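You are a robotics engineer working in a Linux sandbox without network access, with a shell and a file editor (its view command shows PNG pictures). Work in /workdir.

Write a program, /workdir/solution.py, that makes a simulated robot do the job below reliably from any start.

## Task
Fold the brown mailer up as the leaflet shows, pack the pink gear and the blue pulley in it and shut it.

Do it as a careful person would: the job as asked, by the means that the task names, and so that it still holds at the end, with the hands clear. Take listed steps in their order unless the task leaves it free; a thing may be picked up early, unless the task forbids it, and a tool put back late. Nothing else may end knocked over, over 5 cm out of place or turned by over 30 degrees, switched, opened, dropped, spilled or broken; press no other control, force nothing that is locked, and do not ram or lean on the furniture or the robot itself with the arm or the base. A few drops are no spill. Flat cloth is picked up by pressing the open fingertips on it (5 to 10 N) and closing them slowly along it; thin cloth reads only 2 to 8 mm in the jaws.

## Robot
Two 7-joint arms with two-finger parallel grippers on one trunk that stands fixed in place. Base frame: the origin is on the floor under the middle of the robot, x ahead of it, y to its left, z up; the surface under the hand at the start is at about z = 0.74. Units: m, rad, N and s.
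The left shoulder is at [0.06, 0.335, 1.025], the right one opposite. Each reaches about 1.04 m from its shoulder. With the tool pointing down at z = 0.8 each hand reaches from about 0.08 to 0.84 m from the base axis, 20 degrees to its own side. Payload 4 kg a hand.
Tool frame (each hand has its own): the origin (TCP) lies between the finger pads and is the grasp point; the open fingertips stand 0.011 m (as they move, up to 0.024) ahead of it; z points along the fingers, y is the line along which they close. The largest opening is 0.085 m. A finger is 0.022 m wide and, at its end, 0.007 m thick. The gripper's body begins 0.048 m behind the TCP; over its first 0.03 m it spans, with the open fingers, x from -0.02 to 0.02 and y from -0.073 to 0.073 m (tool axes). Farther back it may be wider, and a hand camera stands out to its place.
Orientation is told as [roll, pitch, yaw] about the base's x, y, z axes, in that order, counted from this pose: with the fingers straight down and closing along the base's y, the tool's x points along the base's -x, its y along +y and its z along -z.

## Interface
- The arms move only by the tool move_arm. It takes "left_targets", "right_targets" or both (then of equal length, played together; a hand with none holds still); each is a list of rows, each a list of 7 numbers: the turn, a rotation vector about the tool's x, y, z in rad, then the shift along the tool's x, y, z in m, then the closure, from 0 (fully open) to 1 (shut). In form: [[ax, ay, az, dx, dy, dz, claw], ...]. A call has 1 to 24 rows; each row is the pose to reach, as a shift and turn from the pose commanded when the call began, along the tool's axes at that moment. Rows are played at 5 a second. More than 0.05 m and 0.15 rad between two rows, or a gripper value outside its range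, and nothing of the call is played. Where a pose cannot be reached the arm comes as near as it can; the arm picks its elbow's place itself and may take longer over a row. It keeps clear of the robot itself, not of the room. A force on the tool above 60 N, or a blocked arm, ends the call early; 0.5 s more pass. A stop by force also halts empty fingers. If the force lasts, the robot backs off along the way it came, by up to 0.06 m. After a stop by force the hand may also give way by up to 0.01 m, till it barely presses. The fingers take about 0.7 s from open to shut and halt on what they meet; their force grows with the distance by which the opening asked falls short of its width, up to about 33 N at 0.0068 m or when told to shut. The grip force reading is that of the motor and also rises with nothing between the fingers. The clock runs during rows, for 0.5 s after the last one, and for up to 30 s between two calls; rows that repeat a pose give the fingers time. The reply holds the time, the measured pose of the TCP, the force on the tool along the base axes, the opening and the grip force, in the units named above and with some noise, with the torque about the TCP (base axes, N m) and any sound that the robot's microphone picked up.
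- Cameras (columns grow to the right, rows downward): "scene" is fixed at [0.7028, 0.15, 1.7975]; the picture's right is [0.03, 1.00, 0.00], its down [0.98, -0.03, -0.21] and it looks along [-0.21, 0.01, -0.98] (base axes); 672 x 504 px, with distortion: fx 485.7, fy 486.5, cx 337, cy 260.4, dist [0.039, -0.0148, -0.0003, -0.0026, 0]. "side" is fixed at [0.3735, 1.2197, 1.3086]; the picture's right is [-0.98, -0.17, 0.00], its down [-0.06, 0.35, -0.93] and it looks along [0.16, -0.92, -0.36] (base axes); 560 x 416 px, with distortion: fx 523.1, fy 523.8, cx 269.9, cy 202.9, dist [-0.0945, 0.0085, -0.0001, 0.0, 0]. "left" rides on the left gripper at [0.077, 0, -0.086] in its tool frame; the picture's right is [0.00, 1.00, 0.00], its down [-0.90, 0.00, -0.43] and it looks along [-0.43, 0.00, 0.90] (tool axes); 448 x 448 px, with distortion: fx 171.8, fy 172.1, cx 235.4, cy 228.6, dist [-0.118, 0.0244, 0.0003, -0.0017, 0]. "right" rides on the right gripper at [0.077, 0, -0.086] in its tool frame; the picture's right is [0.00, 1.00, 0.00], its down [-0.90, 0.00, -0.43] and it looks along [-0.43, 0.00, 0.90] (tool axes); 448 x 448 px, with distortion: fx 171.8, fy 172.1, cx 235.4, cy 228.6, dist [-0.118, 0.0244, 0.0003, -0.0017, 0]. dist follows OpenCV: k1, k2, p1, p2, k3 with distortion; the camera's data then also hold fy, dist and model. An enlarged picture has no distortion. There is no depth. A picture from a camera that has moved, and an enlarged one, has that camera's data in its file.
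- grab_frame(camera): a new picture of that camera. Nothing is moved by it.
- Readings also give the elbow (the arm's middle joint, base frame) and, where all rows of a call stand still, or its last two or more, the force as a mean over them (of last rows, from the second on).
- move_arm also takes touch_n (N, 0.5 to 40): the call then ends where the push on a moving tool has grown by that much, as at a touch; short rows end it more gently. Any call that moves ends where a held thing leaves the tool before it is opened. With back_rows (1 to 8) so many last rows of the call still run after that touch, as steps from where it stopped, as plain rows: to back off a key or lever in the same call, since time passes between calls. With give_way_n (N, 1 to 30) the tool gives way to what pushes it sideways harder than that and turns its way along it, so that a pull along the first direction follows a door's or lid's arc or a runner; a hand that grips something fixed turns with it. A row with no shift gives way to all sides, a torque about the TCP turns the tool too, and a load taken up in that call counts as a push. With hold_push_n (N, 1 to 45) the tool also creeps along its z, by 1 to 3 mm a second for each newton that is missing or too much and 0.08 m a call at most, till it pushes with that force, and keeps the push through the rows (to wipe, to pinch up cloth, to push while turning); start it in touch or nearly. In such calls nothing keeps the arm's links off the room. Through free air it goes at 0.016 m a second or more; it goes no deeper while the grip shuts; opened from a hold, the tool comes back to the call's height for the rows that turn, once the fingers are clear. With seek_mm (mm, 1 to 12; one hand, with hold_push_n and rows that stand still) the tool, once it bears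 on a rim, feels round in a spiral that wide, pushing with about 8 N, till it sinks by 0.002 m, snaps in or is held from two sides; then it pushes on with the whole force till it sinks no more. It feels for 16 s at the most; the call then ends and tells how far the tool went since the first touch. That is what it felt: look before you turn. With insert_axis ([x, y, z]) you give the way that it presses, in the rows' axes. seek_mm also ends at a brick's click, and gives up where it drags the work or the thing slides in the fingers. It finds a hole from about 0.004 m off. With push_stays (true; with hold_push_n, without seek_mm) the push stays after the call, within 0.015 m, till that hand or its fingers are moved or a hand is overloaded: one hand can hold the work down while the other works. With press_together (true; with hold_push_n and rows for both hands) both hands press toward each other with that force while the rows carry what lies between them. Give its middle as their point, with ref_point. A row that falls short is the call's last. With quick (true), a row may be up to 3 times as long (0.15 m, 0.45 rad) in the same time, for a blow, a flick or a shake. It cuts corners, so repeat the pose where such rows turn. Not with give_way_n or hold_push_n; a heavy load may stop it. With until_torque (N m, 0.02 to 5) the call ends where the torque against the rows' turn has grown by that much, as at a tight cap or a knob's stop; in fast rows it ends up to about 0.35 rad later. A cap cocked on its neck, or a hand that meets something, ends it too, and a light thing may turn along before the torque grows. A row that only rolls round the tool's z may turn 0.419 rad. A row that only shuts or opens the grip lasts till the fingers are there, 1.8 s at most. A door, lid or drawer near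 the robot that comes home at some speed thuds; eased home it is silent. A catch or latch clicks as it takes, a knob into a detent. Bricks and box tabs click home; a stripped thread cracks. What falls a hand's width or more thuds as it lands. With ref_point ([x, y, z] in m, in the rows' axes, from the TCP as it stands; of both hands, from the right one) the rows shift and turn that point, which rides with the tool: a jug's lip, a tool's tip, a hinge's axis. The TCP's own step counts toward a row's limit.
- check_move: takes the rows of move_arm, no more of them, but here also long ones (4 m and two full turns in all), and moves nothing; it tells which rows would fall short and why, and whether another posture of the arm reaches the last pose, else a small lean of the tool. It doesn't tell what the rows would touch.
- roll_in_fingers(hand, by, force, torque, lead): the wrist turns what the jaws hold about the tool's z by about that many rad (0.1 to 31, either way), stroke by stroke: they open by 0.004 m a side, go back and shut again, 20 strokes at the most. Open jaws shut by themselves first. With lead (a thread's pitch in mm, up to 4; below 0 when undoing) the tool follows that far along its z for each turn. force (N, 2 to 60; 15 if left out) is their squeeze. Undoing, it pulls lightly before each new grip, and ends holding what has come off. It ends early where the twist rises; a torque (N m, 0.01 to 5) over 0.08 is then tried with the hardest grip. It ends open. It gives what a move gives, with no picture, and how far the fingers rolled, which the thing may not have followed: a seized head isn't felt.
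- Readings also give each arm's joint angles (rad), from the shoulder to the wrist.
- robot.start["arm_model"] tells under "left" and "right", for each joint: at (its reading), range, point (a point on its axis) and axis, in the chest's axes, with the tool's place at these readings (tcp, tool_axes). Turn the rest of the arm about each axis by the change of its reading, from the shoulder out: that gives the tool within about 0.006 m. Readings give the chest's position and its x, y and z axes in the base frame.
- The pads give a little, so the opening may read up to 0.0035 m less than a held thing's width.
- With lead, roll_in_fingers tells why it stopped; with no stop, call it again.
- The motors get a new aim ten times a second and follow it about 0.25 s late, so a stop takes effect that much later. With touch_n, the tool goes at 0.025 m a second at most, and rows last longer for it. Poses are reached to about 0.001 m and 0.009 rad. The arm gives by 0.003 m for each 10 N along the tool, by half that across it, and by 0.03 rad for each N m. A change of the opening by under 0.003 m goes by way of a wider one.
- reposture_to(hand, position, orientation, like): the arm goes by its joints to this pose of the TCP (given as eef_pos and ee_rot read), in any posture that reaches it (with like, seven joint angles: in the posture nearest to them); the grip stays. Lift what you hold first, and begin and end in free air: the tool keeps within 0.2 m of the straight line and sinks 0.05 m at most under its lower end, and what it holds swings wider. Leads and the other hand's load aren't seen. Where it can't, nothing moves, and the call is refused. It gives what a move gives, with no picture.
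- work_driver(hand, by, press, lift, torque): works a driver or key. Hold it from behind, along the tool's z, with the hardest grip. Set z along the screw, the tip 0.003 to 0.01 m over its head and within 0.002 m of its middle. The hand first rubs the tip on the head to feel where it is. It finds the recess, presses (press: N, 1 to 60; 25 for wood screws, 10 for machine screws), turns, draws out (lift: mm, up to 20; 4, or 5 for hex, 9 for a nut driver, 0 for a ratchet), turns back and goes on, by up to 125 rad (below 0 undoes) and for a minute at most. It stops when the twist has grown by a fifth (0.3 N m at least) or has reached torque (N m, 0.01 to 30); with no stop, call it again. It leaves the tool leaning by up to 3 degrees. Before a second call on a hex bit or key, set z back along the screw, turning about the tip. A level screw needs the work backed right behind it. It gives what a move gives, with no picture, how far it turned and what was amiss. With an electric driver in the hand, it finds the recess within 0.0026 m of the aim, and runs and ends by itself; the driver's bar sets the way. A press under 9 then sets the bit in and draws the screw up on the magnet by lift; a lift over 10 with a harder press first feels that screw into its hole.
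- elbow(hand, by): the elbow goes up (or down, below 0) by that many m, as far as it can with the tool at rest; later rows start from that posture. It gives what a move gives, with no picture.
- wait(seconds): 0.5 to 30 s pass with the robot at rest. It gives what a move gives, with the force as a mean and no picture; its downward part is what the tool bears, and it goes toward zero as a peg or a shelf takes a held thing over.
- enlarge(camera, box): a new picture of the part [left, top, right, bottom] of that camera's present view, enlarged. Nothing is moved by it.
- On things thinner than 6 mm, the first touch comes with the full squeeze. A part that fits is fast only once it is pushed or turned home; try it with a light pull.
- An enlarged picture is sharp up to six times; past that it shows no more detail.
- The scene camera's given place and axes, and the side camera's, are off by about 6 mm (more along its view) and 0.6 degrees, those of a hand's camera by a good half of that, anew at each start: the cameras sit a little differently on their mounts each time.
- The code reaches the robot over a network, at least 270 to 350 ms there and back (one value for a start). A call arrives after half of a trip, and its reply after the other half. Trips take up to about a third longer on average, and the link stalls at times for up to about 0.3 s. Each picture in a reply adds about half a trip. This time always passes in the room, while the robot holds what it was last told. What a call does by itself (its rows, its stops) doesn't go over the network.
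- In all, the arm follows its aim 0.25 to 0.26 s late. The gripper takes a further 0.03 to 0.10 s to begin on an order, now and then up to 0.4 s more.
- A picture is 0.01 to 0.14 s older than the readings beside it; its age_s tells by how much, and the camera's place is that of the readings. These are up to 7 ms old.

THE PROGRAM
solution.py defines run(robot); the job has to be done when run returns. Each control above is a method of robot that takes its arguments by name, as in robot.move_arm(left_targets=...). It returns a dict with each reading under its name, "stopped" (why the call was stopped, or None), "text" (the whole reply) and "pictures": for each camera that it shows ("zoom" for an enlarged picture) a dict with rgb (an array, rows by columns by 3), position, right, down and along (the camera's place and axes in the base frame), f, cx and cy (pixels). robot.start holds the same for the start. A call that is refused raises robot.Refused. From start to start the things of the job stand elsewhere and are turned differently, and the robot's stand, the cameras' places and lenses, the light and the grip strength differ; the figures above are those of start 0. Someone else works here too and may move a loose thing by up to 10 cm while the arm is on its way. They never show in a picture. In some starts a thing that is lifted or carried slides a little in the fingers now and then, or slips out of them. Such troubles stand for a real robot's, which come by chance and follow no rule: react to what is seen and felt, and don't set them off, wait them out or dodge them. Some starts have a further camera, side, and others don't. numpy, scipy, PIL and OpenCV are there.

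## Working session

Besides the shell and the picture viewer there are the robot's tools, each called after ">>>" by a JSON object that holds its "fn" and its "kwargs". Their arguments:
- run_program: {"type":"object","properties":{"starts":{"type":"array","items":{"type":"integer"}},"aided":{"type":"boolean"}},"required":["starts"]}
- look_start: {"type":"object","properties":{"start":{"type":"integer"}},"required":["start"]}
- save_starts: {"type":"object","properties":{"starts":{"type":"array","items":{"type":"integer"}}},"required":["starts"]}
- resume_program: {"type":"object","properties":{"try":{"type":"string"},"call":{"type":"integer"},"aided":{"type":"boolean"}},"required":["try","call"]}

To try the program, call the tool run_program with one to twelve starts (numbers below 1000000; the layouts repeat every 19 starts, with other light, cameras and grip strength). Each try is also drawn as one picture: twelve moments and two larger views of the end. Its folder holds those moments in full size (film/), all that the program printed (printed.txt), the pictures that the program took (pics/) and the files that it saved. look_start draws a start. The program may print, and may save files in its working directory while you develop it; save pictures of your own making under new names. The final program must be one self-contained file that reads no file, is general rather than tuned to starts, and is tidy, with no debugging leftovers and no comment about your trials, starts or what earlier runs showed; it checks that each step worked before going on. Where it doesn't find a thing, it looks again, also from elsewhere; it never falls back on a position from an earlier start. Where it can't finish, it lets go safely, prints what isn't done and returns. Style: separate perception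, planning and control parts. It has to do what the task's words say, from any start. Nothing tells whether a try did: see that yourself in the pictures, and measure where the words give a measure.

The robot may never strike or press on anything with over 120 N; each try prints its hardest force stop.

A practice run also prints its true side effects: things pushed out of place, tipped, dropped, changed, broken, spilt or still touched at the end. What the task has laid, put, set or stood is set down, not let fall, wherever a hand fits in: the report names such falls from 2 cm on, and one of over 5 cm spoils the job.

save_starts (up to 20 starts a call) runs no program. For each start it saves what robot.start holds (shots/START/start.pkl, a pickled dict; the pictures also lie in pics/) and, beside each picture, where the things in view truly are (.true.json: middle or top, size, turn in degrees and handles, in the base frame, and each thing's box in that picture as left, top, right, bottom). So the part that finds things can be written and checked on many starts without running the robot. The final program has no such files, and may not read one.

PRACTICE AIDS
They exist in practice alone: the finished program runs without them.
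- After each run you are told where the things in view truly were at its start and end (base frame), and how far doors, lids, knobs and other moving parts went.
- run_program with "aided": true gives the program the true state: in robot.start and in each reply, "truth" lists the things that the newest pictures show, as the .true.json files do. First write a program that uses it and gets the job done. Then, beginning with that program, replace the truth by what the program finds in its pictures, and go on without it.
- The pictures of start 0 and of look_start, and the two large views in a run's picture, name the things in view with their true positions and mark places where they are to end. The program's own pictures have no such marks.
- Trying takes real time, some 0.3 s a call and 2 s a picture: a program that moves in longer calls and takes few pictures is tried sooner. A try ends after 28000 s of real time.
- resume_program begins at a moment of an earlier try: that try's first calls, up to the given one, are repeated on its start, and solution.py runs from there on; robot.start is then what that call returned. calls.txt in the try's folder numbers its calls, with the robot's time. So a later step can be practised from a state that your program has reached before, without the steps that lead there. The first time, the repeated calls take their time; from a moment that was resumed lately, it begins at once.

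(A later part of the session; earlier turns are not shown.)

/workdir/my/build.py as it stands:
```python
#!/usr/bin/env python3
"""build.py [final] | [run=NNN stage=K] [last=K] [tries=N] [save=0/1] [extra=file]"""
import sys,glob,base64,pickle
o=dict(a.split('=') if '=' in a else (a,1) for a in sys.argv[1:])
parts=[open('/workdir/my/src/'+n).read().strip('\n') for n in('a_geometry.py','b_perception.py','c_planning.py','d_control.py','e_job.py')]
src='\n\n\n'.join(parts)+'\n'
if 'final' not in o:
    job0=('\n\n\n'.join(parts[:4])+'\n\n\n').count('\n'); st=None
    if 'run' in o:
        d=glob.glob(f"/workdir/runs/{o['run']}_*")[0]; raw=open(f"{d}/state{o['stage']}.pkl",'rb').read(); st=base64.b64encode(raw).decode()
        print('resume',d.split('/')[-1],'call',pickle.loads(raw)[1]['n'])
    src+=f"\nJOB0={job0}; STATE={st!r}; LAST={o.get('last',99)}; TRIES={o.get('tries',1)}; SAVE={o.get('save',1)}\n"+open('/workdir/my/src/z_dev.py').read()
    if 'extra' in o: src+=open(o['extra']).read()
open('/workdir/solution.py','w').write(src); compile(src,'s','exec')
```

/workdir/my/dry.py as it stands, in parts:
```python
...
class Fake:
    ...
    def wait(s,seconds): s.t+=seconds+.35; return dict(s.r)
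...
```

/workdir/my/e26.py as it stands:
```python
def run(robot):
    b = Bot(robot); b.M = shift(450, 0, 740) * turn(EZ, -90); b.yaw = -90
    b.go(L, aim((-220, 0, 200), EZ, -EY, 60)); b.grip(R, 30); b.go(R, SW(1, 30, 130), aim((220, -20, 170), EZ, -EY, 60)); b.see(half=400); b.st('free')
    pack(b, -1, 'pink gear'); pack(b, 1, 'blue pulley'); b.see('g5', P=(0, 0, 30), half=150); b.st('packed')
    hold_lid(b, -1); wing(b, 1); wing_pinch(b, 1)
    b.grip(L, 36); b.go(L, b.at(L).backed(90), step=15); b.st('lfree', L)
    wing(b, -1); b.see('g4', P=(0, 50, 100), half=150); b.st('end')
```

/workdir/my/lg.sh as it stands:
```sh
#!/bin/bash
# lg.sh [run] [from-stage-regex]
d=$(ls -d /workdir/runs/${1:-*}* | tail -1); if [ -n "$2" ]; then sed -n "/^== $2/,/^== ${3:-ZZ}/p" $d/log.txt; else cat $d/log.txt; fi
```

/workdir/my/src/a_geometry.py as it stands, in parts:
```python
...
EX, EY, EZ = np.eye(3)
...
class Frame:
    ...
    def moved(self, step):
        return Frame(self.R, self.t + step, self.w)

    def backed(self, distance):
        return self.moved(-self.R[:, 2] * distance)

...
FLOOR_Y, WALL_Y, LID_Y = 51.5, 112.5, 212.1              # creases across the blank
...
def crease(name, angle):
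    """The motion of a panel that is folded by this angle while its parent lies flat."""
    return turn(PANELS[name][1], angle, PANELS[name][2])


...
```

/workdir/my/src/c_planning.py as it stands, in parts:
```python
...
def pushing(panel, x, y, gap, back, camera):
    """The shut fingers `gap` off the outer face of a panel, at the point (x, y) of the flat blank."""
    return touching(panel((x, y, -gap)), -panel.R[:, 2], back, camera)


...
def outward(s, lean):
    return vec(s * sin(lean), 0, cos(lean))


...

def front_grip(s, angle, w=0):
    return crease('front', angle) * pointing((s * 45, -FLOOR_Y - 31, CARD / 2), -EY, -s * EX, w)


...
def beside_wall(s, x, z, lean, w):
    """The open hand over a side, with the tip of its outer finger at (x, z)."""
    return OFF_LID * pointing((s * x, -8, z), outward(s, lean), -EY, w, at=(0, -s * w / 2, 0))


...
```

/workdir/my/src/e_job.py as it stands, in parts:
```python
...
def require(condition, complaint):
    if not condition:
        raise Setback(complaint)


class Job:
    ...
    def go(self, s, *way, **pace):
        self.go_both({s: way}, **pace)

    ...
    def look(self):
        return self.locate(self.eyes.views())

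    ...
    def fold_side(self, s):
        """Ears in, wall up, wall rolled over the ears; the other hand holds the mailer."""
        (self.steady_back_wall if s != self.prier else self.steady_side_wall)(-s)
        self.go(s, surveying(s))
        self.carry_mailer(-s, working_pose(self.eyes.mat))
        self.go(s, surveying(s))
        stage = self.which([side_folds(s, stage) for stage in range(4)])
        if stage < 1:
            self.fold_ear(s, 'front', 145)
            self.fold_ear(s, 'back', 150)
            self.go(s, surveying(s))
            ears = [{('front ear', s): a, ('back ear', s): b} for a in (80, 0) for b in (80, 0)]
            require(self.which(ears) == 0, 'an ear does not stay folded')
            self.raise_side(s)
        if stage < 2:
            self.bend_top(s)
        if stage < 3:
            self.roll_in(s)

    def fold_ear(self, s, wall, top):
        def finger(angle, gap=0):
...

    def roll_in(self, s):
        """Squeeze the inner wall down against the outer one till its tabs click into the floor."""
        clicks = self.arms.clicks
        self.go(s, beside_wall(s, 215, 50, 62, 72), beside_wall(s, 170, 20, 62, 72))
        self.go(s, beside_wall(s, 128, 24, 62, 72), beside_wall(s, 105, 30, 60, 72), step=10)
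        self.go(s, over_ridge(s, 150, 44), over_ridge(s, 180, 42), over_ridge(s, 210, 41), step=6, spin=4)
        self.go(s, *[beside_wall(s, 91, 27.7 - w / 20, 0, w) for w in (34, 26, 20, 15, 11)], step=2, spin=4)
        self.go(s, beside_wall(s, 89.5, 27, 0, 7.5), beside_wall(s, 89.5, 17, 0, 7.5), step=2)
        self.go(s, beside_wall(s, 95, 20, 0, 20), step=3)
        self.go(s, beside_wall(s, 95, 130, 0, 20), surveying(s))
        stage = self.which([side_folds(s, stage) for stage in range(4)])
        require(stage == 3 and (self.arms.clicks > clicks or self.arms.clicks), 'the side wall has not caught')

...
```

```bash
cd /workdir/my; wc -l s3.py s4.py s5.py lib3.py e26.py e27.py; cat s3.py s4.py | cut -c1-260
```

```text
   67 s3.py
   57 s4.py
   35 s5.py
  134 lib3.py
    7 e26.py
   18 e27.py
  318 total
def CL(X=-45, w=0, v=31): return aim((X, -51.5 - v, 1.5), -EY, EX * np.sign(X), w)
def BK(w=0, g=25): return aim((64, 51.5 + 33, 1.5), azim(g), EY, w)
def clamp(b, a, h=L, X=-45):
    b.go(h, front(a) * CL(X, w=36, v=90)); b.go(h, front(a) * CL(X, w=36), step=10); b.go(h, front(a) * CL(X), step=10)
def outward(s, lean): return vec(s * sin(lean), 0, cos(lean))
def ear(b, s, f, a, tops):
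    h = HAND[s]; W = front(a) if f < 0 else back(a)
    def T(be, r=32, gap=1.5): return aim((W * side(s, be, 85))((s * (85 + r), f * 82, 1.5 - gap)), outward(s, 50), -EY, at=(11 * f * np.clip((90 - be) / 15, -1, 1), 13 * s, 0))
    b.go(h, T(0, gap=14).backed(75), T(0, gap=14)); b.st('near', h); b.go(h, *[T(x) for x in np.linspace(0, 105, 8)], step=10); b.st('ear105', h)
    for t in tops: b.go(h, T(t), step=4); b.st(f'ear{t}', h)
    b.wait(3); b.st('held', h)
    b.go(h, T(125), T(105), T(105).moved(EX * s * 25), T(105).moved(EX * s * 25).backed(70), step=15); b.st(' free', h)
def IN(s, w=0): return aim((s * 165, 0, 1.5), s * EX, -EY, w)
def chain(s, th, d): return side(s, th) * side(s, d / 2, 149.4) * side(s, d / 2, 156.1)
def raise_side(b, s, G):
    """G: the holder's pose on the level box"""
    h, o = HAND[s], HAND[-s]; roll = lambda r: turn(EY, -s * r, (-s * 130, 0, 2))
    q = roll(10) * chain(s, 0, 10)
    b.both(*([[roll(10) * G], [(q * IN(s, 44)).backed(90)]][::s])); b.st('pre', h, True)
    b.go(h, (q * IN(s, 44)), step=10); b.go(h, q * IN(s), step=10); b.st('pinch', (L, R))
    b.both(*([[roll(5) * G, G], [roll(5) * chain(s, 10, 10) * IN(s), chain(s, 22, 8) * IN(s)]][::s]), spin=4); b.st('t22', (L, R))
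    for t in (40, 60, 78, 91):
        b.go(h, chain(s, t - 8, 4) * IN(s), chain(s, t, 0) * IN(s), spin=4); b.st(f't{t}', h)
    b.wait(3); b.go(h, *[chain(s, t, 0) * IN(s) for t in (80, 66, 52)]); b.grip(h, 30); b.go(h, b.at(h).backed(80), step=20); b.st('free', h)
def roll_in(b, s):
    h = HAND[s]; T = lambda X, z, lean, w: aim((s * X, 0, z), outward(s, lean), -EY, w, at=(0, -s * w / 2, 0))
    b.go(h, T(255, 70, 50, 60), T(250, 16, 50, 60)); b.go(h, T(195, 16, 50, 60), step=15); b.st('x195', h); b.go(h, T(150, 36, 50, 60), step=12); b.st('x150', h)
    b.go(h, T(112, 42, 50, 60), step=8); b.st('x112', h)
    b.go(h, T(90.5, 42, 50, 60), step=6); b.st('x90', h)
    b.go(h, T(90.5, 42, 25, 52), spin=4); b.st('l25', h)
    b.go(h, T(90.5, 36, 0, 45), spin=4); b.st('l0', h); b.zoom(h, (s * 70, 0, 40), 90, 'g2')
    b.go(h, T(90.5, 30, 0, 34), T(90.5, 24, 0, 22), step=3); b.st('w22', h)
    b.go(h, T(90.3, 22, 0, 12), step=2); b.st('w12', h)
    rep = b.go(h, T(85, 22, 0, 0), step=2); b.wait(1); b.st('w0', h)
    b.go(h, T(95, 22, 0, 20), step=2); b.st('open', h)
    b.go(h, T(95, 130, 0, 20)); b.st('away', h); b.zoom(h, (s * 70, 0, 40), 90, 'g3')
def BE(al, w=0, g=25): return back(al) * side(1, -max(0, al - 110) * .9, 85) * aim((94, 51.5 + 27, 1.5), azim(g), EY, w)
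def back_wall(b, a, G, top=148):
    roll = lambda r: turn(EY, -r, (-130, 0, 2))
    b.both([roll(r) * front(a - r / 3) * G for r in (6, 12, 16)], [(roll(16) * BE(0, 40)).backed(110).moved(EZ * 40)], spin=6); b.st('rolled', L)
    b.go(R, (roll(16) * BE(0, 40)).backed(65)); b.go(R, (roll(16) * BE(0, 40)).backed(2), step=10)
    b.go(R, roll(16) * BE(0), step=10); b.st('pinch', (L, R))
    rs = (13, 10, 7, 4, 2, 0)
    b.both([roll(r) * front(a - r / 3) * G for r in rs], [roll(r) * BE((16 - r) * 4) for r in rs], spin=4); b.st('r0', (L, R))
    b.go(R, BE(75), BE(85), spin=5); b.st('a85', (L, R), True)
    b.grip(L, 30); b.go(L, b.at(L).backed(60), step=15); b.go(L, b.at(L).moved(vec(-190, 0, 60)))
    for als in ((100, 110), (120, 130), (135, 140), (144, top)):
        b.go(R, *[BE(al) for al in als], spin=4, step=5); b.st(f'a{als[-1]}', R, als[-1] == top)
    b.wait(4); b.st('held', R); b.zoom('scene', (0, 0, 30), 200, 'g0')
    b.go(R, *[BE(al) for al in (135, 122, 110, 98, 87)], spin=5); b.st('back', R)
    b.grip(R, 30); b.go(R, b.at(R).backed(70), step=15); b.st('free', R)
def roll_in(b, s):
    h = HAND[s]; T = lambda X, z, lean, w: aim((s * X, 0, z), outward(s, lean), -EY, w, at=(0, -s * w / 2, 0))
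    b.go(h, T(255, 70, 50, 60), T(250, 16, 50, 60)); b.go(h, T(195, 16, 50, 60), T(150, 36, 50, 60), step=15); b.st('x150', h)
    b.go(h, T(112, 42, 50, 60), T(91, 42, 50, 60), step=8); b.st('x90', h)
    b.go(h, T(91, 50, 32, 42), spin=4); b.st('l32', h)
    b.go(h, T(91, 52, 25, 24), spin=2); b.st('l25', h); b.zoom(h, (s * 70, 0, 40), 90, 'g1')
    b.go(h, T(91, 45, 12, 18), spin=2); b.st('l12', h)
    b.go(h, T(91, 32, 0, 15), step=3, spin=3); b.st('l0', h)
    b.go(h, T(91, 18, 0, 15), step=3); b.st('z18', h); b.zoom(h, (s * 70, 0, 40), 90, 'g2')
    b.go(h, T(85, 18, 0, 0), step=2); b.wait(1); b.st('w0', h)
    b.go(h, T(95, 18, 0, 20), step=2); b.st('open', h)
    b.go(h, T(95, 130, 0, 20)); b.st('away', h); b.zoom(h, (s * 70, 0, 40), 90, 'g3')
def BW(s, w=0, g=25): return aim((s * 64, 51.5 + 33, 1.5), vec(s * cos(g), sin(g), 0), EY, w)
def hold_back(b, s, a, to=90):
    h = HAND[s]; b.go(h, (back(a) * BW(s, 36)).backed(110).moved(EZ * 30), (back(a) * BW(s, 36)).backed(90)); b.st('pre', h, True)
    b.go(h, back(a) * BW(s, 36), step=12); b.go(h, back(a) * BW(s), step=10); b.go(h, back(to) * BW(s), spin=3); b.st('holdb', h, True)
TILT = turn(EX, 6, (0, -8, 40))
def SW(s, w=0, z=30): return TILT * aim((s * 85, -8, z), EZ, -EY, w)
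def hold_side(b, s):
    h = HAND[s]; b.go(h, SW(s, 34, 110)); b.go(h, SW(s, 34), step=15); b.go(h, SW(s))
def raise_side(b, s, G, pivot=130):
    h, o = HAND[s], HAND[-s]; roll = lambda r: turn(EY, -s * r * 345 / (215 + pivot), (-s * pivot, 0, 1))
    q = roll(10) * chain(s, 0, 10)
    b.both(*([[roll(10) * G], [(q * IN(s, 44)).backed(90)]][::s])); b.st('pre', h, True)
    b.go(h, (q * IN(s, 44)), step=10); b.go(h, q * IN(s), step=10); b.st('pinch', (L, R))
    b.both(*([[roll(5) * G, G], [roll(5) * chain(s, 10, 10) * IN(s), chain(s, 22, 8) * IN(s)]][::s]), spin=4); b.st('t22', (L, R))
    b.go(h, *[chain(s, t, 4 * (t < 80)) * IN(s) for t in (32, 42, 52, 62, 72, 82, 91)], spin=5); b.st('t91', h)
    b.wait(3); b.go(h, *[chain(s, t, 0) * IN(s) for t in (80, 66, 52)]); b.grip(h, 30); b.go(h, b.at(h).backed(80), step=20); b.st('free', h)
def roll_in(b, s):
    h = HAND[s]; T = lambda X, z, lean, w: TILT * aim((s * X, -8, z), outward(s, lean), -EY, w, at=(0, -s * w / 2, 0))
    b.go(h, T(255, 70, 50, 60), T(250, 16, 50, 60)); b.go(h, T(195, 16, 50, 60), T(150, 36, 50, 60), step=15); b.st('x150', h)
    b.go(h, T(112, 42, 50, 60), T(91, 42, 50, 60), step=8); b.st('x90', h)
    b.go(h, T(91, 50, 32, 42), spin=4); b.st('l32', h)
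    b.go(h, T(91, 52, 25, 26), spin=2); b.st('l25', h)
    b.go(h, T(91, 48, 20, 45), spin=3); b.st('l20', h)
    b.go(h, T(91, 36, 0, 45), spin=4); b.st('l0', h)
    b.go(h, T(91, 24, 0, 34), step=3); b.st('w34', h)
    for w in (26, 20, 15, 11):
        b.go(h, T(91, 24 + (34 - w) / 8, 0, w), step=2); b.st(f'w{w}', h)
    b.go(h, T(89.5, 27, 0, 7.5), step=2); b.st('w7', h)
    b.go(h, T(89.5, 17, 0, 7.5), step=2); b.st('z17', h)
    b.go(h, T(95, 20, 0, 20), step=2); b.st('open', h)
    b.go(h, T(95, 130, 0, 20)); b.st('away', h); b.zoom(h, (s * 70, 0, 40), 90, 'g3')
def preset(b, s, top=205):
    h = HAND[s]
    def T(th, d, r=34, gap=1.5, lean=50):
        P = (side(s, th) * side(s, min(d, 90), 149.4) * side(s, max(d - 90, 0), 156.1))((s * (156.1 + r), -8, 1.5 - gap))
        return TILT * aim(P, outward(s, lean), -EY, 0, at=(0, 13 * s * np.clip((th + d - 180 + lean) / 12, -1, 1), 0))
    b.go(h, T(48, 0, gap=22, lean=70).backed(70), T(48, 0, gap=16, lean=70)); b.st('near', h)
    b.go(h, T(60, 0, lean=66), T(75, 0, lean=60), T(90, 0, lean=55), step=12); b.st('t90', h)
    for ds in ((15, 30, 45, 60), (75, 90), (102, top - 90)):
        b.go(h, *[T(90, d) for d in ds], step=8); b.st(f'd{ds[-1]}', h)
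    b.wait(3); b.zoom(h, (s * 70, 0, 60), 90, 'g0')
    b.go(h, T(90, 90), T(90, 60), T(75, 55), T(55, 55, gap=6), T(55, 55, gap=6).moved(EX * s * 70), step=15); b.st('free', h)
def jaws(p1, p2, cam, back):
    """the pose with the inner edges of the two fingertips at p1 and p2"""
    y = unit(p2 - p1); z = np.cross(cam, y); z = z if z @ back > 0 else -z
    return aim((p1 + p2) / 2, z, cam, np.linalg.norm(p2 - p1))
def roll_in(b, s):
    h = HAND[s]; T = lambda X, z, lean, w: TILT * aim((s * X, -8, z), outward(s, lean), -EY, w, at=(0, -s * w / 2, 0))
    def D(th, the, r1, r2):
        p1 = side(s, th)((s * (149.4 - r1), -8, -1)); k = side(s, th)((s * 153, -8, 4))
        p2 = k + r2 * vec(s * cos(the), 0, sin(the)) + 2 * vec(s * sin(the), 0, -cos(the))
        return TILT * jaws(p1, p2, -EY, outward(s, 40))
    b.go(h, T(215, 50, 62, 72), T(170, 20, 62, 72)); b.go(h, T(128, 24, 62, 72), T(105, 30, 60, 72), step=10); b.st('x105', h)
    for a in ((90, 150, 30, 44), (90, 180, 30, 42), (90, 210, 31, 41)):
        b.go(h, D(*a), spin=4, step=6); b.st(f'th{a[1]}', h); b.zoom(h, (s * 70, 0, 60), 90, f'g{a[1] // 30 - 4}')
    for w in (34, 26, 20, 15, 11):
        b.go(h, T(91, 26 + (34 - w) / 20, 0, w), step=2, spin=4); b.st(f'w{w}', h)
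    b.go(h, T(89.5, 27, 0, 7.5), step=2); b.st('w7', h)
    b.go(h, T(89.5, 17, 0, 7.5), step=2); b.st('z17', h)
    b.go(h, T(95, 20, 0, 20), step=2); b.st('open', h)
    b.go(h, T(95, 130, 0, 20)); b.st('away', h); b.zoom(h, (s * 70, 0, 40), 90, 'g4')
```

```bash
cd /workdir/my; ./lg.sh 055 3 | cut -c1-200
```

```text
== 3 stand the front and back walls up call 90 t=114 first=-1 pose [450 5 740 -149] mat[504 -36 740]
91 stand_fro:320>stand_by:83 l[-115 -288 250]w60.4
92 stand_fro:321>hover:118 r[45 -99 97]w36.0
95 FIT hover:119>locate:90 ag0.87 err[2.1 -0.6 0.2]  |
96 stand_fro:323>pinch:47 r[44 -92 83]w36.0
97 stand_fro:323>pinch:48 r[45 -65 29]w36.0
98 stand_fro:323>pinch:51 r[44 -65 29]w2.7
100 raise_bac:342>stand_fro:325 r[44 -25 23]F[3 -1 22]w5.2 m[3 0 0] tilt3 bw=3 fw=148 lfe=-21 rfe=-21
102 raise_bac:342>stand_fro:328 r[44 -53 33]F[0 0 5]w2.6 m[3 0 0] bw=0 fw=88 lfe=-16 rfe=-16
103 raise_bac:344 r[101 32 33]F[-1 0 3]w2.6 m[35 23 59]
104 raise_bac:346 l[-200 -25 149] rF[1 -1 5] m[4 0 0]
107 FIT raise_bac:347>locate:90 ag1.00 err[0.2 -1.9 0.1] front=87 |
109 raise_bac:355 l[-153 132 123]w40.4 r[52 -57 55]w2.6 m[4 -1 0] tilt16 fw=82 rbe=2 riw=4 row=8 rwt=4
110 raise_bac:356>pinch:47 l[-115 114 71]w40.4 m[4 -1 0] tilt16
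111 raise_bac:356>pinch:48 l[-58 85 55]w40.4 m[4 -1 0] tilt16
112 raise_bac:356>pinch:51 l[-58 85 55]w2.9 m[4 -1 0] tilt16
113 raise_bac:357 l[-64 66 32]F[-1 0 3]w3.2 r[41 -54 33]F[2 0 2]w2.6 bw=64 fw=88 row=1 rwt=1
114 raise_bac:359 l[-64 54 36]F[-2 -1 5]w3.2 bw=84
115 raise_bac:361>release:59 lF[-2 0 5] r[41 -55 31]w32.0
116 raise_bac:361>release:61 lF[-1 0 5] r[41 -57 91]w32.0
117 raise_bac:362 lF[-2 -1 5] r[200 -24 150] riw=1
118 raise_bac:363 l[-64 31 28]F[0 1 5]w2.9j56=0.7,-0.24 m[1 3 0] bw=130
120 raise_bac:365 l[-64 55 37]F[0 0 4]w2.9 bw=86
123 FIT raise_bac:368>locate:90 ag0.97 err[0.1 -1.0 -0.1] rfront ear=-17 |
== 4 fold the first side call 123 t=193 first=-1 pose [436 -34 740 -90] mat[504 -36 740]
124 fold_side:392 lF[0 0 4] r[199 -25 150]
125 fold_side:393>carry_mai:66 l[-62 91 37]F[-1 -1 4]w2.9 m[2 36 0]
126 fold_side:394 lF[0 -1 5] r[200 -25 150] m[0 -3 0]
129 FIT which:108>locate:90 ag0.99 err[0.1 -1.5 -0.1]  |
130 fold_side:397>fold_ear:413 lF[-1 0 6] r[107 -85 33]
131 fold_side:397>fold_ear:414 lF[0 -1 4] r[83 -10 26] rfe=100
132 fold_side:397>fold_ear:415 lF[0 0 5] r[65 -22 25] fw=82 rfe=135
134 fold_side:397>fold_ear:418 lF[0 0 5] r[162 -11 71] rfe=77
135 fold_side:398>fold_ear:413 lF[1 0 4] r[118 79 27]
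136 fold_side:398>fold_ear:414 r[84 12 26] rbe=100
137 fold_side:398>fold_ear:415 lF[-1 0 5] r[62 26 26] rbe=147
139 fold_side:398>fold_ear:418 lF[0 0 5] r[162 11 72] rbe=84
140 fold_side:399 lF[-1 0 5] r[200 -25 150]
143 FIT which:108>locate:90 ag0.96 err[-0.5 -1.1 -0.2] front=82 rback ear=81 |
144 fold_side:402>raise_sid:429 l[-71 53 46]F[0 0 3]w2.7 r[245 0 87]w44.0j7=2.96 tilt9 low=3 lwt=6
145 raise_sid:430>pinch:47 r[245 0 87]w43.4j7=2.96 tilt9
146 raise_sid:430>pinch:48 r[159 0 55]w43.4 m[-2 -2 0] tilt9
147 raise_sid:430>pinch:51 r[160 0 55]w3.1 m[-2 -2 0] tilt9 riw=4 rwt=4
148 fold_side:402>raise_sid:431 l[-64 53 37]F[1 0 6]w2.7 r[158 1 33]w3.1 lwt=1 row=22
149 fold_side:402>raise_sid:433 lF[-1 0 4] r[87 0 79]F[0 2 -1]w3.2 rbe=90 rfe=90 riw=-0 row=90 rwt=1
151 fold_side:402>raise_sid:437 lF[0 1 6] r[135 0 63]w3.1 low=1 rbe=84 rfe=78 row=53
152 raise_sid:438>release:59 lF[0 0 5] r[136 0 62]w30.0 row=48
153 raise_sid:438>release:61 lF[-1 1 7] r[184 1 126]w30.0 fw=79
156 FIT raise_sid:439>locate:90 ag0.98 err[-0.1 -0.5 0] front=79 router=48 |
157 fold_side:404>bend_top:444 lF[0 1 6] r[173 -10 56]j7=2.96
158 fold_side:404>bend_top:445 lF[1 1 5] r[94 -14 97] rbe=89 rfe=89 riw=2 row=87
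159 fold_side:404>bend_top:446 lF[0 1 5] r[43 -11 71]F[1 -1 3] riw=36 row=90 rwt=57
161 fold_side:404>bend_top:449 lF[-1 1 5] r[191 -12 87] rfe=91 riw=15 row=51 rwt=33
162 fold_side:404>bend_top:451 lF[1 0 5] r[198 -13 82]w72.3
165 FIT bend_top:452>locate:90 ag0.95 err[0.9 -0.9 -0.3] front=78 lfront ear=-14 rfront ear=78 router=45 rtop=48 rinner=7 |
166 fold_side:406>roll_in:457 lF[0 0 6] r[152 -10 52]w72.3 rbe=84 rfe=77
167 fold_side:406>roll_in:458 lF[1 1 6] r[87 -10 61]w72.3 rbe=88 rfe=88 row=83 rwt=38
168 fold_side:406>roll_in:459 lF[1 1 7] r[70 -8 40]w44.6 rfe=93 riw=46 row=90 rwt=73
169 fold_side:406>roll_in:460 lF[-1 1 5] r[85 -6 27]w11.7 rfe=90 riw=106 rwt=70
170 fold_side:406>roll_in:461 r[86 -4 22]F[4 -2 11]w9.0 riw=112 rwt=68
171 fold_side:406>roll_in:462 lF[-1 0 4] r[85 -5 20]w20.4 riw=106 rwt=64
172 fold_side:406>roll_in:463 lF[0 0 5] r[200 -25 150] m[2 -2 0] riw=61 rwt=41
175 FIT which:108>locate:90 ag0.97 err[0.1 -0.9 0] front=80 lfront ear=-15 |
!! SETBACK the side wall has not caught
176 let_go:74>release:59 l[-65 53 34]w31.9 m[1 -3 1] bw=71
177 let_go:74>release:61 l[-119 55 60]w31.9 m[1 -3 1] row=51
178 withdraw:546>let_go:76 r[229 -23 202] m[1 -3 1]
179 let_go:77>stand_by:83 l[-349 -74 250]w60.4 r[312 -74 250]w59.3 m[3 0 -1]
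== FAILED fold the first side
```

View /workdir/start0/pics/000_scene.png

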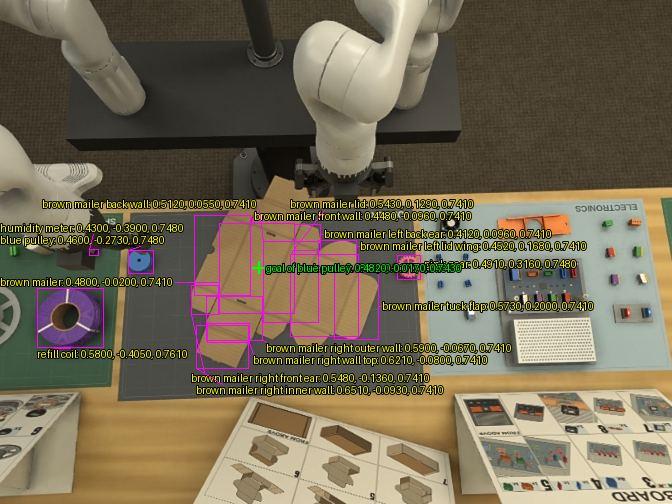

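```bash
cd /workdir/my; python3 - <<'E'
import re
p='src/c_planning.py'; s=open(p).read()
s=s.replace('''def front_grip(s, angle, w=0):''','''def before_front(s, angle, gap=0):
    return pushing(crease('front', angle), s * 55, -FLOOR_Y - 45, gap, outward(s, 45) - .3 * EY, -EY)


def front_grip(s, angle, w=0):''')
open(p,'w').write(s)
p='src/e_job.py'; s=open(p).read()
s=s.replace('''        if stage < 3:
            self.roll_in(s)
''','''        if stage < 3:
            self.straighten_front(s)
            self.roll_in(s)
''')
s=s.replace('''    def roll_in(self, s):''','''    def straighten_front(self, s):
        """A wall that leans out lifts its ear, and the side can't close over that."""
        for _ in range(2):
            if self.folds['front'] > 84.5:
                return
            near = before_front(s, self.folds['front'], 12)
            self.go(s, near.backed(130).moved(-EY * 25), near.moved(-EY * 25), near)
            self.go(s, before_front(s, 88), before_front(s, 95), step=4)
            self.arms.wait(2)
            self.go(s, near, near.moved(-EY * 25), step=10)
            self.go(s, near.backed(130).moved(-EY * 25), beside_wall(s, 215, 50, 62, 72))
            self.folds['front'] = 85
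            self.look()

    def roll_in(self, s):''')
s=s.replace('''        require(stage == 3 and (self.arms.clicks > clicks or self.arms.clicks), 'the side wall has not caught')''','''        require(stage == 3, 'the side wall has not caught')''')
s=s.replace('''        clicks = self.arms.clicks
        self.go(s, beside_wall(s, 215, 50, 62, 72), beside_wall(s, 170''','''        self.go(s, beside_wall(s, 215, 50, 62, 72), beside_wall(s, 170''')
open(p,'w').write(s)
E
python3 build.py run=055 stage=4
```

```text
resume 055_start2 call 123
```

>>> {"fn": "resume_program", "kwargs": {"try": "055_start2", "call": 123, "aided": true}}

```text
start 2: the program ran to its end; ended at 288 s after 47 calls; force stops 0; side effects: none; picture: runs/056_start2/film.png
truly, at the start (base frame, m): brown mailer middle [0.406, 0.007, 0.741], turned -94.0 degrees; pink gear middle [0.58, 0.185, 0.748], turned -122.0 degrees; brown mailer inside top [0.41, 0.006, 0.743], turned -94.0 degrees; blue pulley middle [0.69, -0.21, 0.748], turned 51.0 degrees; brown mailer right inner wall middle [0.393, -0.179, 0.741], turned to -0.0 degrees (shut 90.0, open 0.0); brown mailer right wall top middle [0.395, -0.146, 0.741], turned to -0.0 degrees (shut 90.0, open 0.0); brown mailer right back ear middle [0.479, -0.106, 0.741], turned to 0.0 degrees (shut 90.0, open 0.0); brown mailer right outer wall middle [0.398, -0.112, 0.741], turned to -0.0 degrees (shut 90.0, open 0.0); brown mailer right lid wing middle [0.561, -0.104, 0.741], turned to 0.0 degrees (shut 90.0, open 0.0); refill coil middle [0.53, -0.455, 0.761], turned -90.0 degrees; brown mailer left inner wall middle [0.419, 0.192, 0.741], turned to -0.0 degrees (shut 90.0, open 0.0); brown mailer left wall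 top middle [0.417, 0.159, 0.741], turned to -0.0 degrees (shut 90.0, open 0.0); brown mailer left back ear middle [0.494, 0.108, 0.741], turned to 0.0 degrees (shut 90.0, open 0.0); humidity meter middle [0.38, -0.44, 0.748], turned -90.0 degrees; heat sink middle [0.48, 0.335, 0.746], turned -93.0 degrees; brown mailer left outer wall middle [0.414, 0.125, 0.741], turned to -0.0 degrees (shut 90.0, open 0.0)
truly, at the end (base frame, m): brown mailer middle [0.475, -0.039, 0.742], turned -91.0 degrees; pink gear middle [0.652, 0.219, 0.748], turned -121.0 degrees; brown mailer inside top [0.479, -0.039, 0.743], turned -91.0 degrees; blue pulley middle [0.69, -0.21, 0.748], turned 51.0 degrees; heat sink middle [0.42, 0.335, 0.746], turned -85.0 degrees; cooling fan middle [0.345, 0.365, 0.75], turned -100.0 degrees; brown mailer right inner wall middle [0.473, -0.164, 0.825], turned to 11.3 degrees (shut 90.0, open 0.0); heat sink middle [0.48, 0.335, 0.746], turned -93.0 degrees; heat sink middle [0.42, 0.395, 0.746], turned -98.0 degrees; humidity meter middle [0.38, -0.44, 0.748], turned -90.0 degrees; heat sink middle [0.48, 0.395, 0.746], turned -76.0 degrees; brown mailer right wall top middle [0.473, -0.167, 0.792], turned to 35.2 degrees (shut 90.0, open 0.0); refill coil middle [0.53, -0.455, 0.761], turned -90.0 degrees; desiccant pod middle [0.37, -0.53, 0.768], turned -90.0 degrees; wireless module middle [0.545, 0.395, 0.746], turned -83.0 degrees; brown mailer right lid wing middle [0.563, -0.139, 0.846], turned to 1.2 degrees (shut 90.0, open 0.0)
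truly, parts that move: brown mailer right inner wall turns from 90 (shut) to 0 (open) degrees: -0 at the start, -0.5 to 27.5 on the way, 11.3 at the end; brown mailer right wall top turns from 90 (shut) to 0 (open) degrees: -0 at the start, -0.1 to 66.6 on the way, 35.2 at the end; brown mailer right back ear turns from 90 (shut) to 0 (open) degrees: 0 at the start, 0 to 147.4 on the way, 89.5 at the end; brown mailer right outer wall turns from 90 (shut) to 0 (open) degrees: -0 at the start, -0 to 90.4 on the way, 50.5 at the end; brown mailer right lid wing turns from 90 (shut) to 0 (open) degrees: 0 at the start, 0 to 1.4 on the way, 1.2 at the end; brown mailer left inner wall turns from 90 (shut) to 0 (open) degrees: -0 at the start, -0 to 1.4 on the way, 1.3 at the end; brown mailer left wall top turns from 90 (shut) to 0 (open) degrees: -0 at the start, -0 to 5.4 on the way, 1.2 at the end; brown mailer left back ear turns from 90 (shut) to 0 (open) degrees: 0 at the start, -0.3 to 0.7 on the way, 0.2 at the end
Setback while trying to fold the first side: the right hand fell short of its pose.
FAILED fold the first side
```

```bash
cd /workdir/my; ./lg.sh | cut -c1-200 | tail -n +7
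```

```text
131 fold_side:397>fold_ear:415 lF[-1 0 5] r[83 -10 26]F[2 1 0] rfe=102
132 fold_side:397>fold_ear:416 lF[2 1 5] r[65 -22 26] fw=83 rfe=137
134 fold_side:397>fold_ear:419 lF[-1 0 4] r[162 -10 71] rfe=78
135 fold_side:398>fold_ear:414 lF[-1 1 5] r[118 79 28]
136 fold_side:398>fold_ear:415 lF[-2 0 5] r[83 12 26] rbe=100
137 fold_side:398>fold_ear:416 lF[-1 0 5] r[62 26 25] rbe=147
139 fold_side:398>fold_ear:419 lF[-1 1 4] r[161 12 71] rbe=84
140 fold_side:399 lF[0 1 4] r[200 -25 150]
143 FIT which:108>locate:90 ag0.97 err[0.1 -1.1 -0.3] front=83 rback ear=81 |
144 fold_side:402>raise_sid:430 l[-71 53 47]F[0 -2 2]w2.8 r[245 0 86]w44.1j7=2.96 tilt9 low=3 lwt=5
145 raise_sid:431>pinch:47 lF[-1 -1 4] r[244 0 86]w43.6j7=2.96 tilt9
146 raise_sid:431>pinch:48 r[159 0 55]w43.6 tilt9
147 raise_sid:431>pinch:51 r[159 0 56]w2.8 tilt10 riw=4 row=3 rwt=4
148 fold_side:402>raise_sid:432 l[-65 53 37]F[0 0 4]w2.8 r[158 0 32]w2.8 lwt=1 row=21
149 fold_side:402>raise_sid:434 lF[-2 -1 6] r[87 0 78]w3.2 rbe=90 rfe=90 riw=-0 row=90 rwt=1
151 fold_side:402>raise_sid:438 lF[-1 -1 5] r[136 0 62]F[3 0 1]w3.2 low=1 rbe=84 rfe=79 row=52
152 raise_sid:439>release:59 lF[0 1 4] r[135 0 62]w29.9 row=48
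153 raise_sid:439>release:61 lF[2 1 5] r[185 0 126]w29.9 fw=80
156 FIT raise_sid:440>locate:90 ag0.96 err[-0.1 -0.5 -0.4] front=81 lfront ear=-14 router=48 |
157 fold_side:404>bend_top:445 lF[2 0 5] r[173 -10 56]j7=2.97
158 fold_side:404>bend_top:446 lF[1 0 6] r[94 -14 97] rbe=89 rfe=89 riw=2 row=87
159 fold_side:404>bend_top:447 lF[-3 1 7] r[43 -11 72]F[0 0 3] riw=28 row=90 rwt=63
161 fold_side:404>bend_top:450 lF[0 1 5] r[191 -12 87] riw=11 row=51 rwt=35
162 fold_side:404>bend_top:452 lF[0 1 6] r[198 -12 82]w71.8
165 FIT bend_top:453>locate:90 ag0.94 err[1.1 -1.1 -0.5] front=80 rfront ear=79 router=44 rtop=48 rinner=7 |
  note: right hand out of reach, approached as far as the arm can: row 4 (row 4: joint 4 at its end (1 is at the shoulder); short by 0.023 m and 0.052 rad)
166 fold_side:406>straighte:461 lF[0 1 5] r[153 -126 120] rfe=79
!! SETBACK the right hand fell short of its pose
167 let_go:74>release:59 l[-64 52 34]w31.9 m[2 -3 1] bw=71
168 let_go:74>release:61 l[-118 54 61]w31.9 m[2 -3 1]
169 withdraw:560>let_go:76 r[196 -140 160] m[2 -3 1]
170 let_go:77>stand_by:83 l[-348 -72 250]w60.4 r[312 -78 250]w59.5 m[4 0 -1]
== FAILED fold the first side
```

```bash
cd /workdir/my; sed -i 's/gap, outward(s, 45) - .3 \* EY, -EY)/gap, outward(s, 50), -EY)/' src/c_planning.py
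python3 - <<'E'
p='src/e_job.py'; s=open(p).read()
s=s.replace('''            self.go(s, near.backed(130).moved(-EY * 25), near.moved(-EY * 25), near)''','''            self.go(s, near.backed(130), near)''')
s=s.replace('''            self.go(s, near, near.moved(-EY * 25), step=10)
            self.go(s, near.backed(130).moved(-EY * 25), beside_wall(s, 215, 50, 62, 72))''','''            self.go(s, near, step=10)
            self.go(s, near.backed(150), beside_wall(s, 215, 50, 62, 72))''')
open(p,'w').write(s)
E
python3 build.py run=055 stage=4
```

```text
resume 055_start2 call 123
```

>>> {"fn": "resume_program", "kwargs": {"try": "055_start2", "call": 123, "aided": true}}

```text
start 2: the program ran to its end; ended at 510 s after 178 calls; force stops 0; side effects: none; picture: runs/057_start2/film.png
truly, at the start (base frame, m): brown mailer middle [0.406, 0.007, 0.741], turned -94.0 degrees; pink gear middle [0.58, 0.185, 0.748], turned -122.0 degrees; brown mailer inside top [0.41, 0.006, 0.743], turned -94.0 degrees; blue pulley middle [0.69, -0.21, 0.748], turned 51.0 degrees; brown mailer right inner wall middle [0.393, -0.179, 0.741], turned to -0.0 degrees (shut 90.0, open 0.0); brown mailer right wall top middle [0.395, -0.146, 0.741], turned to -0.0 degrees (shut 90.0, open 0.0); brown mailer right back ear middle [0.479, -0.106, 0.741], turned to 0.0 degrees (shut 90.0, open 0.0); brown mailer right outer wall middle [0.398, -0.112, 0.741], turned to -0.0 degrees (shut 90.0, open 0.0); brown mailer right lid wing middle [0.561, -0.104, 0.741], turned to 0.0 degrees (shut 90.0, open 0.0); refill coil middle [0.53, -0.455, 0.761], turned -90.0 degrees; brown mailer left inner wall middle [0.419, 0.192, 0.741], turned to -0.0 degrees (shut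 90.0, open 0.0); brown mailer left wall top middle [0.417, 0.159, 0.741], turned to -0.0 degrees (shut 90.0, open 0.0); brown mailer left back ear middle [0.494, 0.108, 0.741], turned to 0.0 degrees (shut 90.0, open 0.0); humidity meter middle [0.38, -0.44, 0.748], turned -90.0 degrees; heat sink middle [0.48, 0.335, 0.746], turned -93.0 degrees; brown mailer left outer wall middle [0.414, 0.125, 0.741], turned to -0.0 degrees (shut 90.0, open 0.0)
truly, at the end (base frame, m): brown mailer middle [0.247, 0.151, 0.793], turned -113.0 degrees; pink gear middle [0.294, 0.152, 0.752], turned -77.0 degrees; brown mailer inside top [0.249, 0.151, 0.789], turned -113.0 degrees; blue pulley middle [0.405, -0.042, 0.748], turned 21.0 degrees; brown mailer left wall top middle [0.338, 0.205, 0.798], turned to 82.2 degrees (shut 90.0, open 0.0); brown mailer left outer wall middle [0.311, 0.22, 0.795], turned to 89.5 degrees (shut 90.0, open 0.0); brown mailer left inner wall middle [0.309, 0.213, 0.795], turned to 97.1 degrees (shut 90.0, open 0.0); heat sink middle [0.42, 0.335, 0.746], turned -85.0 degrees; brown mailer front wall middle [0.271, 0.141, 0.849], turned to 85.8 degrees (shut 90.0, open 0.0); cooling fan middle [0.345, 0.365, 0.75], turned -100.0 degrees; brown mailer left lid wing middle [0.388, 0.199, 0.764], turned to -1.4 degrees (shut 90.0, open 0.0); heat sink middle [0.48, 0.335, 0.746], turned -93.0 degrees; humidity meter middle [0.38, -0.44, 0.748], turned -90.0 degrees; heat sink middle [0.42, 0.395, 0.746], turned -98.0 degrees; heat sink middle [0.48, 0.395, 0.746], turned -76.0 degrees; refill coil middle [0.53, -0.455, 0.761], turned -90.0 degrees
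truly, parts that move: brown mailer right inner wall turns from 90 (shut) to 0 (open) degrees: -0 at the start, -0.5 to 105.6 on the way, 96.7 at the end; brown mailer right wall top turns from 90 (shut) to 0 (open) degrees: -0 at the start, -0.1 to 93.8 on the way, 82.6 at the end; brown mailer right back ear turns from 90 (shut) to 0 (open) degrees: 0 at the start, 0 to 145.7 on the way, 89.4 at the end; brown mailer right outer wall turns from 90 (shut) to 0 (open) degrees: -0 at the start, -0 to 90.4 on the way, 89.5 at the end; brown mailer right lid wing turns from 90 (shut) to 0 (open) degrees: 0 at the start, -1.3 to 1.5 on the way, -1.3 at the end; brown mailer left inner wall turns from 90 (shut) to 0 (open) degrees: -0 at the start, -0.3 to 101.3 on the way, 97.1 at the end; brown mailer left wall top turns from 90 (shut) to 0 (open) degrees: -0 at the start, -0 to 97.9 on the way, 82.2 at the end; brown mailer left back ear turns from 90 (shut) to 0 (open) degrees: 0 at the start, -1.1 to 147.1 on the way, 89.4 at the end
Setback while trying to shut the lid: the right hand fell short of its pose.
FAILED shut the lid
```

```bash
cd /workdir/my; ./lg.sh | cut -c1-200 | tail -n +28
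```

```text
159 fold_side:404>bend_top:447 lF[-1 1 8] r[43 -11 72]F[0 0 4] riw=27 row=90 rwt=62
161 fold_side:404>bend_top:450 lF[0 2 6] r[191 -13 87] riw=11 row=51 rwt=35
162 fold_side:404>bend_top:452 lF[-1 1 5] r[198 -12 82]w72.1
165 FIT bend_top:453>locate:90 ag0.95 err[1.3 -1.2 -0.6] front=80 rfront ear=79 router=43 rtop=49 rinner=8 |
166 fold_side:406>straighte:461 lF[0 1 5] r[58 -83 39] rbe=83 rfe=79
167 fold_side:406>straighte:462 lF[0 0 6] r[54 -59 49]F[1 -2 1] tilt2 bw=89 fw=92 rfe=88
169 fold_side:406>straighte:464 lF[-1 1 6] r[58 -84 39] bw=86 fw=87 rfe=84 row=49
170 fold_side:406>straighte:465 lF[1 1 6] r[197 -12 82]w71.9
173 FIT straighte:467>locate:90 ag0.96 err[0.3 -0.8 -0.5] front=88 router=36 rtop=55 rinner=10 |
174 fold_side:407>roll_in:471 lF[0 0 5] r[153 -9 52]w71.9
175 fold_side:407>roll_in:472 lF[0 1 4] r[87 -11 61]w71.9 rbe=88 rfe=88 row=83 rwt=41
176 fold_side:407>roll_in:473 lF[1 1 6] r[70 -7 41]F[1 -1 2]w47.6 riw=20 row=90 rwt=94
177 fold_side:407>roll_in:474 lF[2 1 5] r[85 -6 27]F[1 1 2]w12.1 riw=106 rwt=70
  note: heard: click
178 fold_side:407>roll_in:475 r[86 -5 23]F[3 -3 11]w9.6 riw=99 rwt=81
179 fold_side:407>roll_in:476 lF[1 2 6] r[86 -5 20]w20.6
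180 fold_side:407>roll_in:477 lF[1 1 6] r[200 -26 151]
183 FIT which:108>locate:90 ag0.98 err[0.2 -1.6 -0.6] front=86 lfront ear=-16 |
== 5 fold the second side call 183 t=309 first=-1 pose [476 -36 740 -89] mat[504 -36 740]
184 steady_si:383>hover:118 lF[1 1 5] r[86 -15 110]w33.8
187 FIT hover:119>locate:90 ag0.90 err[0.4 -2.2 -0.3] lfront ear=-17 |
188 steady_si:384>pinch:47 lF[1 1 5] r[85 -13 90]w33.8
189 steady_si:384>pinch:48 lF[0 1 5] r[84 -7 30]w33.8
190 steady_si:384>pinch:51 lF[0 1 5] r[85 -7 30]w9.6
191 fold_side:391>steady_si:385 r[85 -7 30]F[2 -1 2]w9.6
192 steady_si:387>release:59 l[-64 50 34]w36.1
193 steady_si:387>release:61 l[-145 55 72]w36.1
194 fold_side:392 l[-201 -25 150] rF[0 -1 5]
195 fold_side:393>carry_mai:66 r[85 -8 30]F[-1 1 4]w9.6 m[0 -3 0]
196 fold_side:394 l[-200 -24 150]
199 FIT which:108>locate:90 ag0.98 err[0.5 -1.7 -0.5] lfront ear=-16 |
200 fold_side:397>fold_ear:414 l[-108 -86 31]j56=1.1,0.11 rF[0 -1 5] m[0 -3 -1]
201 fold_side:397>fold_ear:415 l[-82 -11 26] lfe=101
202 fold_side:397>fold_ear:416 l[-65 -23 26] rF[2 0 4] m[0 -3 -1] lfe=139
204 fold_side:397>fold_ear:419 l[-162 -12 72] m[0 -3 -1] lfe=79
205 fold_side:398>fold_ear:414 l[-118 79 27] rF[0 -1 4]
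206 fold_side:398>fold_ear:415 l[-83 11 26] m[0 -3 -1] lbe=100
207 fold_side:398>fold_ear:416 l[-63 25 25] lbe=147
209 fold_side:398>fold_ear:419 l[-161 11 72]
210 fold_side:399 l[-199 -25 151] rF[1 -1 5]
213 FIT which:108>locate:90 ag0.99 err[0.1 -1.5 -0.3] lback ear=86 |
214 fold_side:402>raise_sid:430 l[-243 0 87]w44.1 r[92 -6 30]w9.6 m[3 -2 0] tilt11
215 raise_sid:431>pinch:47 l[-243 0 87]w44.1 m[3 -2 0] tilt11
216 raise_sid:431>pinch:48 l[-159 -1 55]w44.1 m[3 -2 0] tilt11
217 raise_sid:431>pinch:51 l[-159 0 55]w2.7 m[3 -2 0] tilt11 liw=4 lwt=4
218 fold_side:402>raise_sid:432 l[-159 0 32]F[-2 -1 -0]w2.7 r[87 -6 30]F[2 1 2]w9.6 m[2 -2 0] lbe=84 low=18 lwt=6
219 fold_side:402>raise_sid:434 l[-87 -1 80]F[-2 -1 2]w2.7 lbe=90 lfe=90 liw=-0 low=90 lwt=1
221 fold_side:402>raise_sid:438 l[-135 0 63]F[-3 -1 4]w2.7 lbe=84 lfe=83 low=51
222 raise_sid:439>release:59 l[-135 0 62]w30.2 low=48
223 raise_sid:439>release:61 l[-185 0 125]w30.2
226 FIT raise_sid:440>locate:90 ag0.96 err[0.5 -1.5 -0.2] louter=48 lback ear=85 |
227 fold_side:404>bend_top:445 l[-174 -10 56]
228 fold_side:404>bend_top:446 l[-94 -15 97] rF[0 -1 4] lbe=89 lfe=89 liw=2 low=87
229 fold_side:404>bend_top:447 l[-43 -12 72] liw=11 low=90 lwt=77
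231 fold_side:404>bend_top:450 l[-192 -13 86] liw=2 low=51 lwt=43
232 fold_side:404>bend_top:452 l[-198 -12 82]w72.2
235 FIT bend_top:453>locate:90 ag0.98 err[-0.4 -1.3 -0.1] louter=48 linner=4 lback ear=83 |
236 fold_side:407>roll_in:471 l[-152 -9 51]w72.2 lbe=84 lfe=83
237 fold_side:407>roll_in:472 l[-87 -10 62]w72.2 lbe=88 lfe=88 low=83 lwt=50
238 fold_side:407>roll_in:473 l[-69 -8 41]F[1 -1 3]w44.2 liw=15 low=90 lwt=98
239 fold_side:407>roll_in:474 l[-85 -7 27]w9.4 rF[-1 -1 5] liw=101 lwt=79
240 fold_side:407>roll_in:475 l[-85 -6 27]F[-4 -5 21]w9.4
  note: heard: click
241 fold_side:407>roll_in:476 l[-84 -6 20]w19.8 liw=98 lwt=81
242 fold_side:407>roll_in:477 l[-200 -25 150]
245 FIT which:108>locate:90 ag0.98 err[1.1 -1.7 -0.2]  |
== 6 pack the pink gear call 245 t=426 first=-1 pose [475 -35 740 -90] mat[504 -36 740]
246 pack_part:483>release:59 r[86 -7 29]w30.0 riw=97
247 pack_part:483>release:61 r[87 -17 128]w30.0
248 pack:205>stand_by:83 l[-347 -74 249]w60.2 r[313 -75 251]w60.3
251 FIT pack:206>locate:90 ag0.98 err[0.4 -1.9 0]  |
255 pack:207>pick_up:167 l[-255 179 69]w74.2
259 pack:207>pick_up:175 l[-257 181 3]w74.2
260 pack:207>pick_up:178 l[-256 180 18]w48.8
261 pack_part:484>pack:211 l[-190 -15 21]w48.8
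264 FIT pack:213>locate:90 ag0.98 err[0.6 -1.1 0.3]  |
265 pack_part:484>pack:214 l[-29 13 98]w48.8
266 pack_part:484>pack:216 l[-29 13 25]w48.8
267 pack_part:484>pack:218 l[-28 14 13]w48.8
268 pack_part:484>pack:219 l[-29 15 42]w57.7
269 pack_part:484>pack:221 l[-29 13 123]w57.7
272 pack_part:484>pack:224 l[-199 -24 150]
== 7 pack the blue pulley call 272 t=465 first=-1 pose [474 -35 740 -90] mat[504 -36 740]
273 pack:205>stand_by:83 l[-348 -76 251]w60.4 r[313 -72 250]w60.3
276 FIT pack:206>locate:90 ag0.97 err[0.6 -1.7 0]  |
280 pack:207>pick_up:167 r[175 217 69]w74.7
284 pack:207>pick_up:175 r[174 220 5]w74.7
285 pack:207>pick_up:178 r[173 220 18]w47.6
286 pack_part:484>pack:211 r[189 -15 22]w47.6 m[-12 -46 -29]
289 FIT pack:213>locate:90 ag0.20 err[-11.7 -23.1 -27.6] front=83 back=79 |
289 FIT pack:213>locate:93 ag0.99 err[1.3 -2.5 0.2] front=85 back=87 |
290 pack_part:484>pack:214 r[28 -10 98]w47.6 m[-73 -98 -32] l=3
291 pack_part:484>pack:216 r[29 -10 25]w47.6 m[-62 -243 6] tilt88 l=28
292 pack_part:484>pack:218 r[28 -9 13]w47.6 m[-62 -246 6] tilt85
293 pack_part:484>pack:219 r[29 -9 42]w57.7 m[-62 -246 6] tilt85
294 pack_part:484>pack:221 r[28 -8 122]w57.7 m[-62 -246 6] tilt85
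297 pack_part:484>pack:224 r[199 -24 151] m[-62 -246 6] tilt85
== 8 shut the lid call 297 t=501 first=-1 pose [432 -23 740 -119] mat[504 -36 740]
  note: right hand out of reach, approached as far as the arm can: row 8 (row 8: joint 4 at its end (1 is at the shoulder); short by 0.004 m and 0.122 rad)
298 shut_lid:499>hover:118 l[-200 -26 150] r[198 -23 152]w2.0 m[-62 -246 6] tilt85
!! SETBACK the right hand fell short of its pose
299 withdraw:560>let_go:76 l[-229 -25 202] m[-62 -246 6] tilt85
300 withdraw:560>let_go:76 r[230 -23 204]w35.8 m[-62 -246 6] tilt85
301 let_go:77>stand_by:83 l[-277 -190 250]w60.8 r[299 131 250]w60.0 m[-62 -246 6] tilt85
== FAILED shut the lid
```

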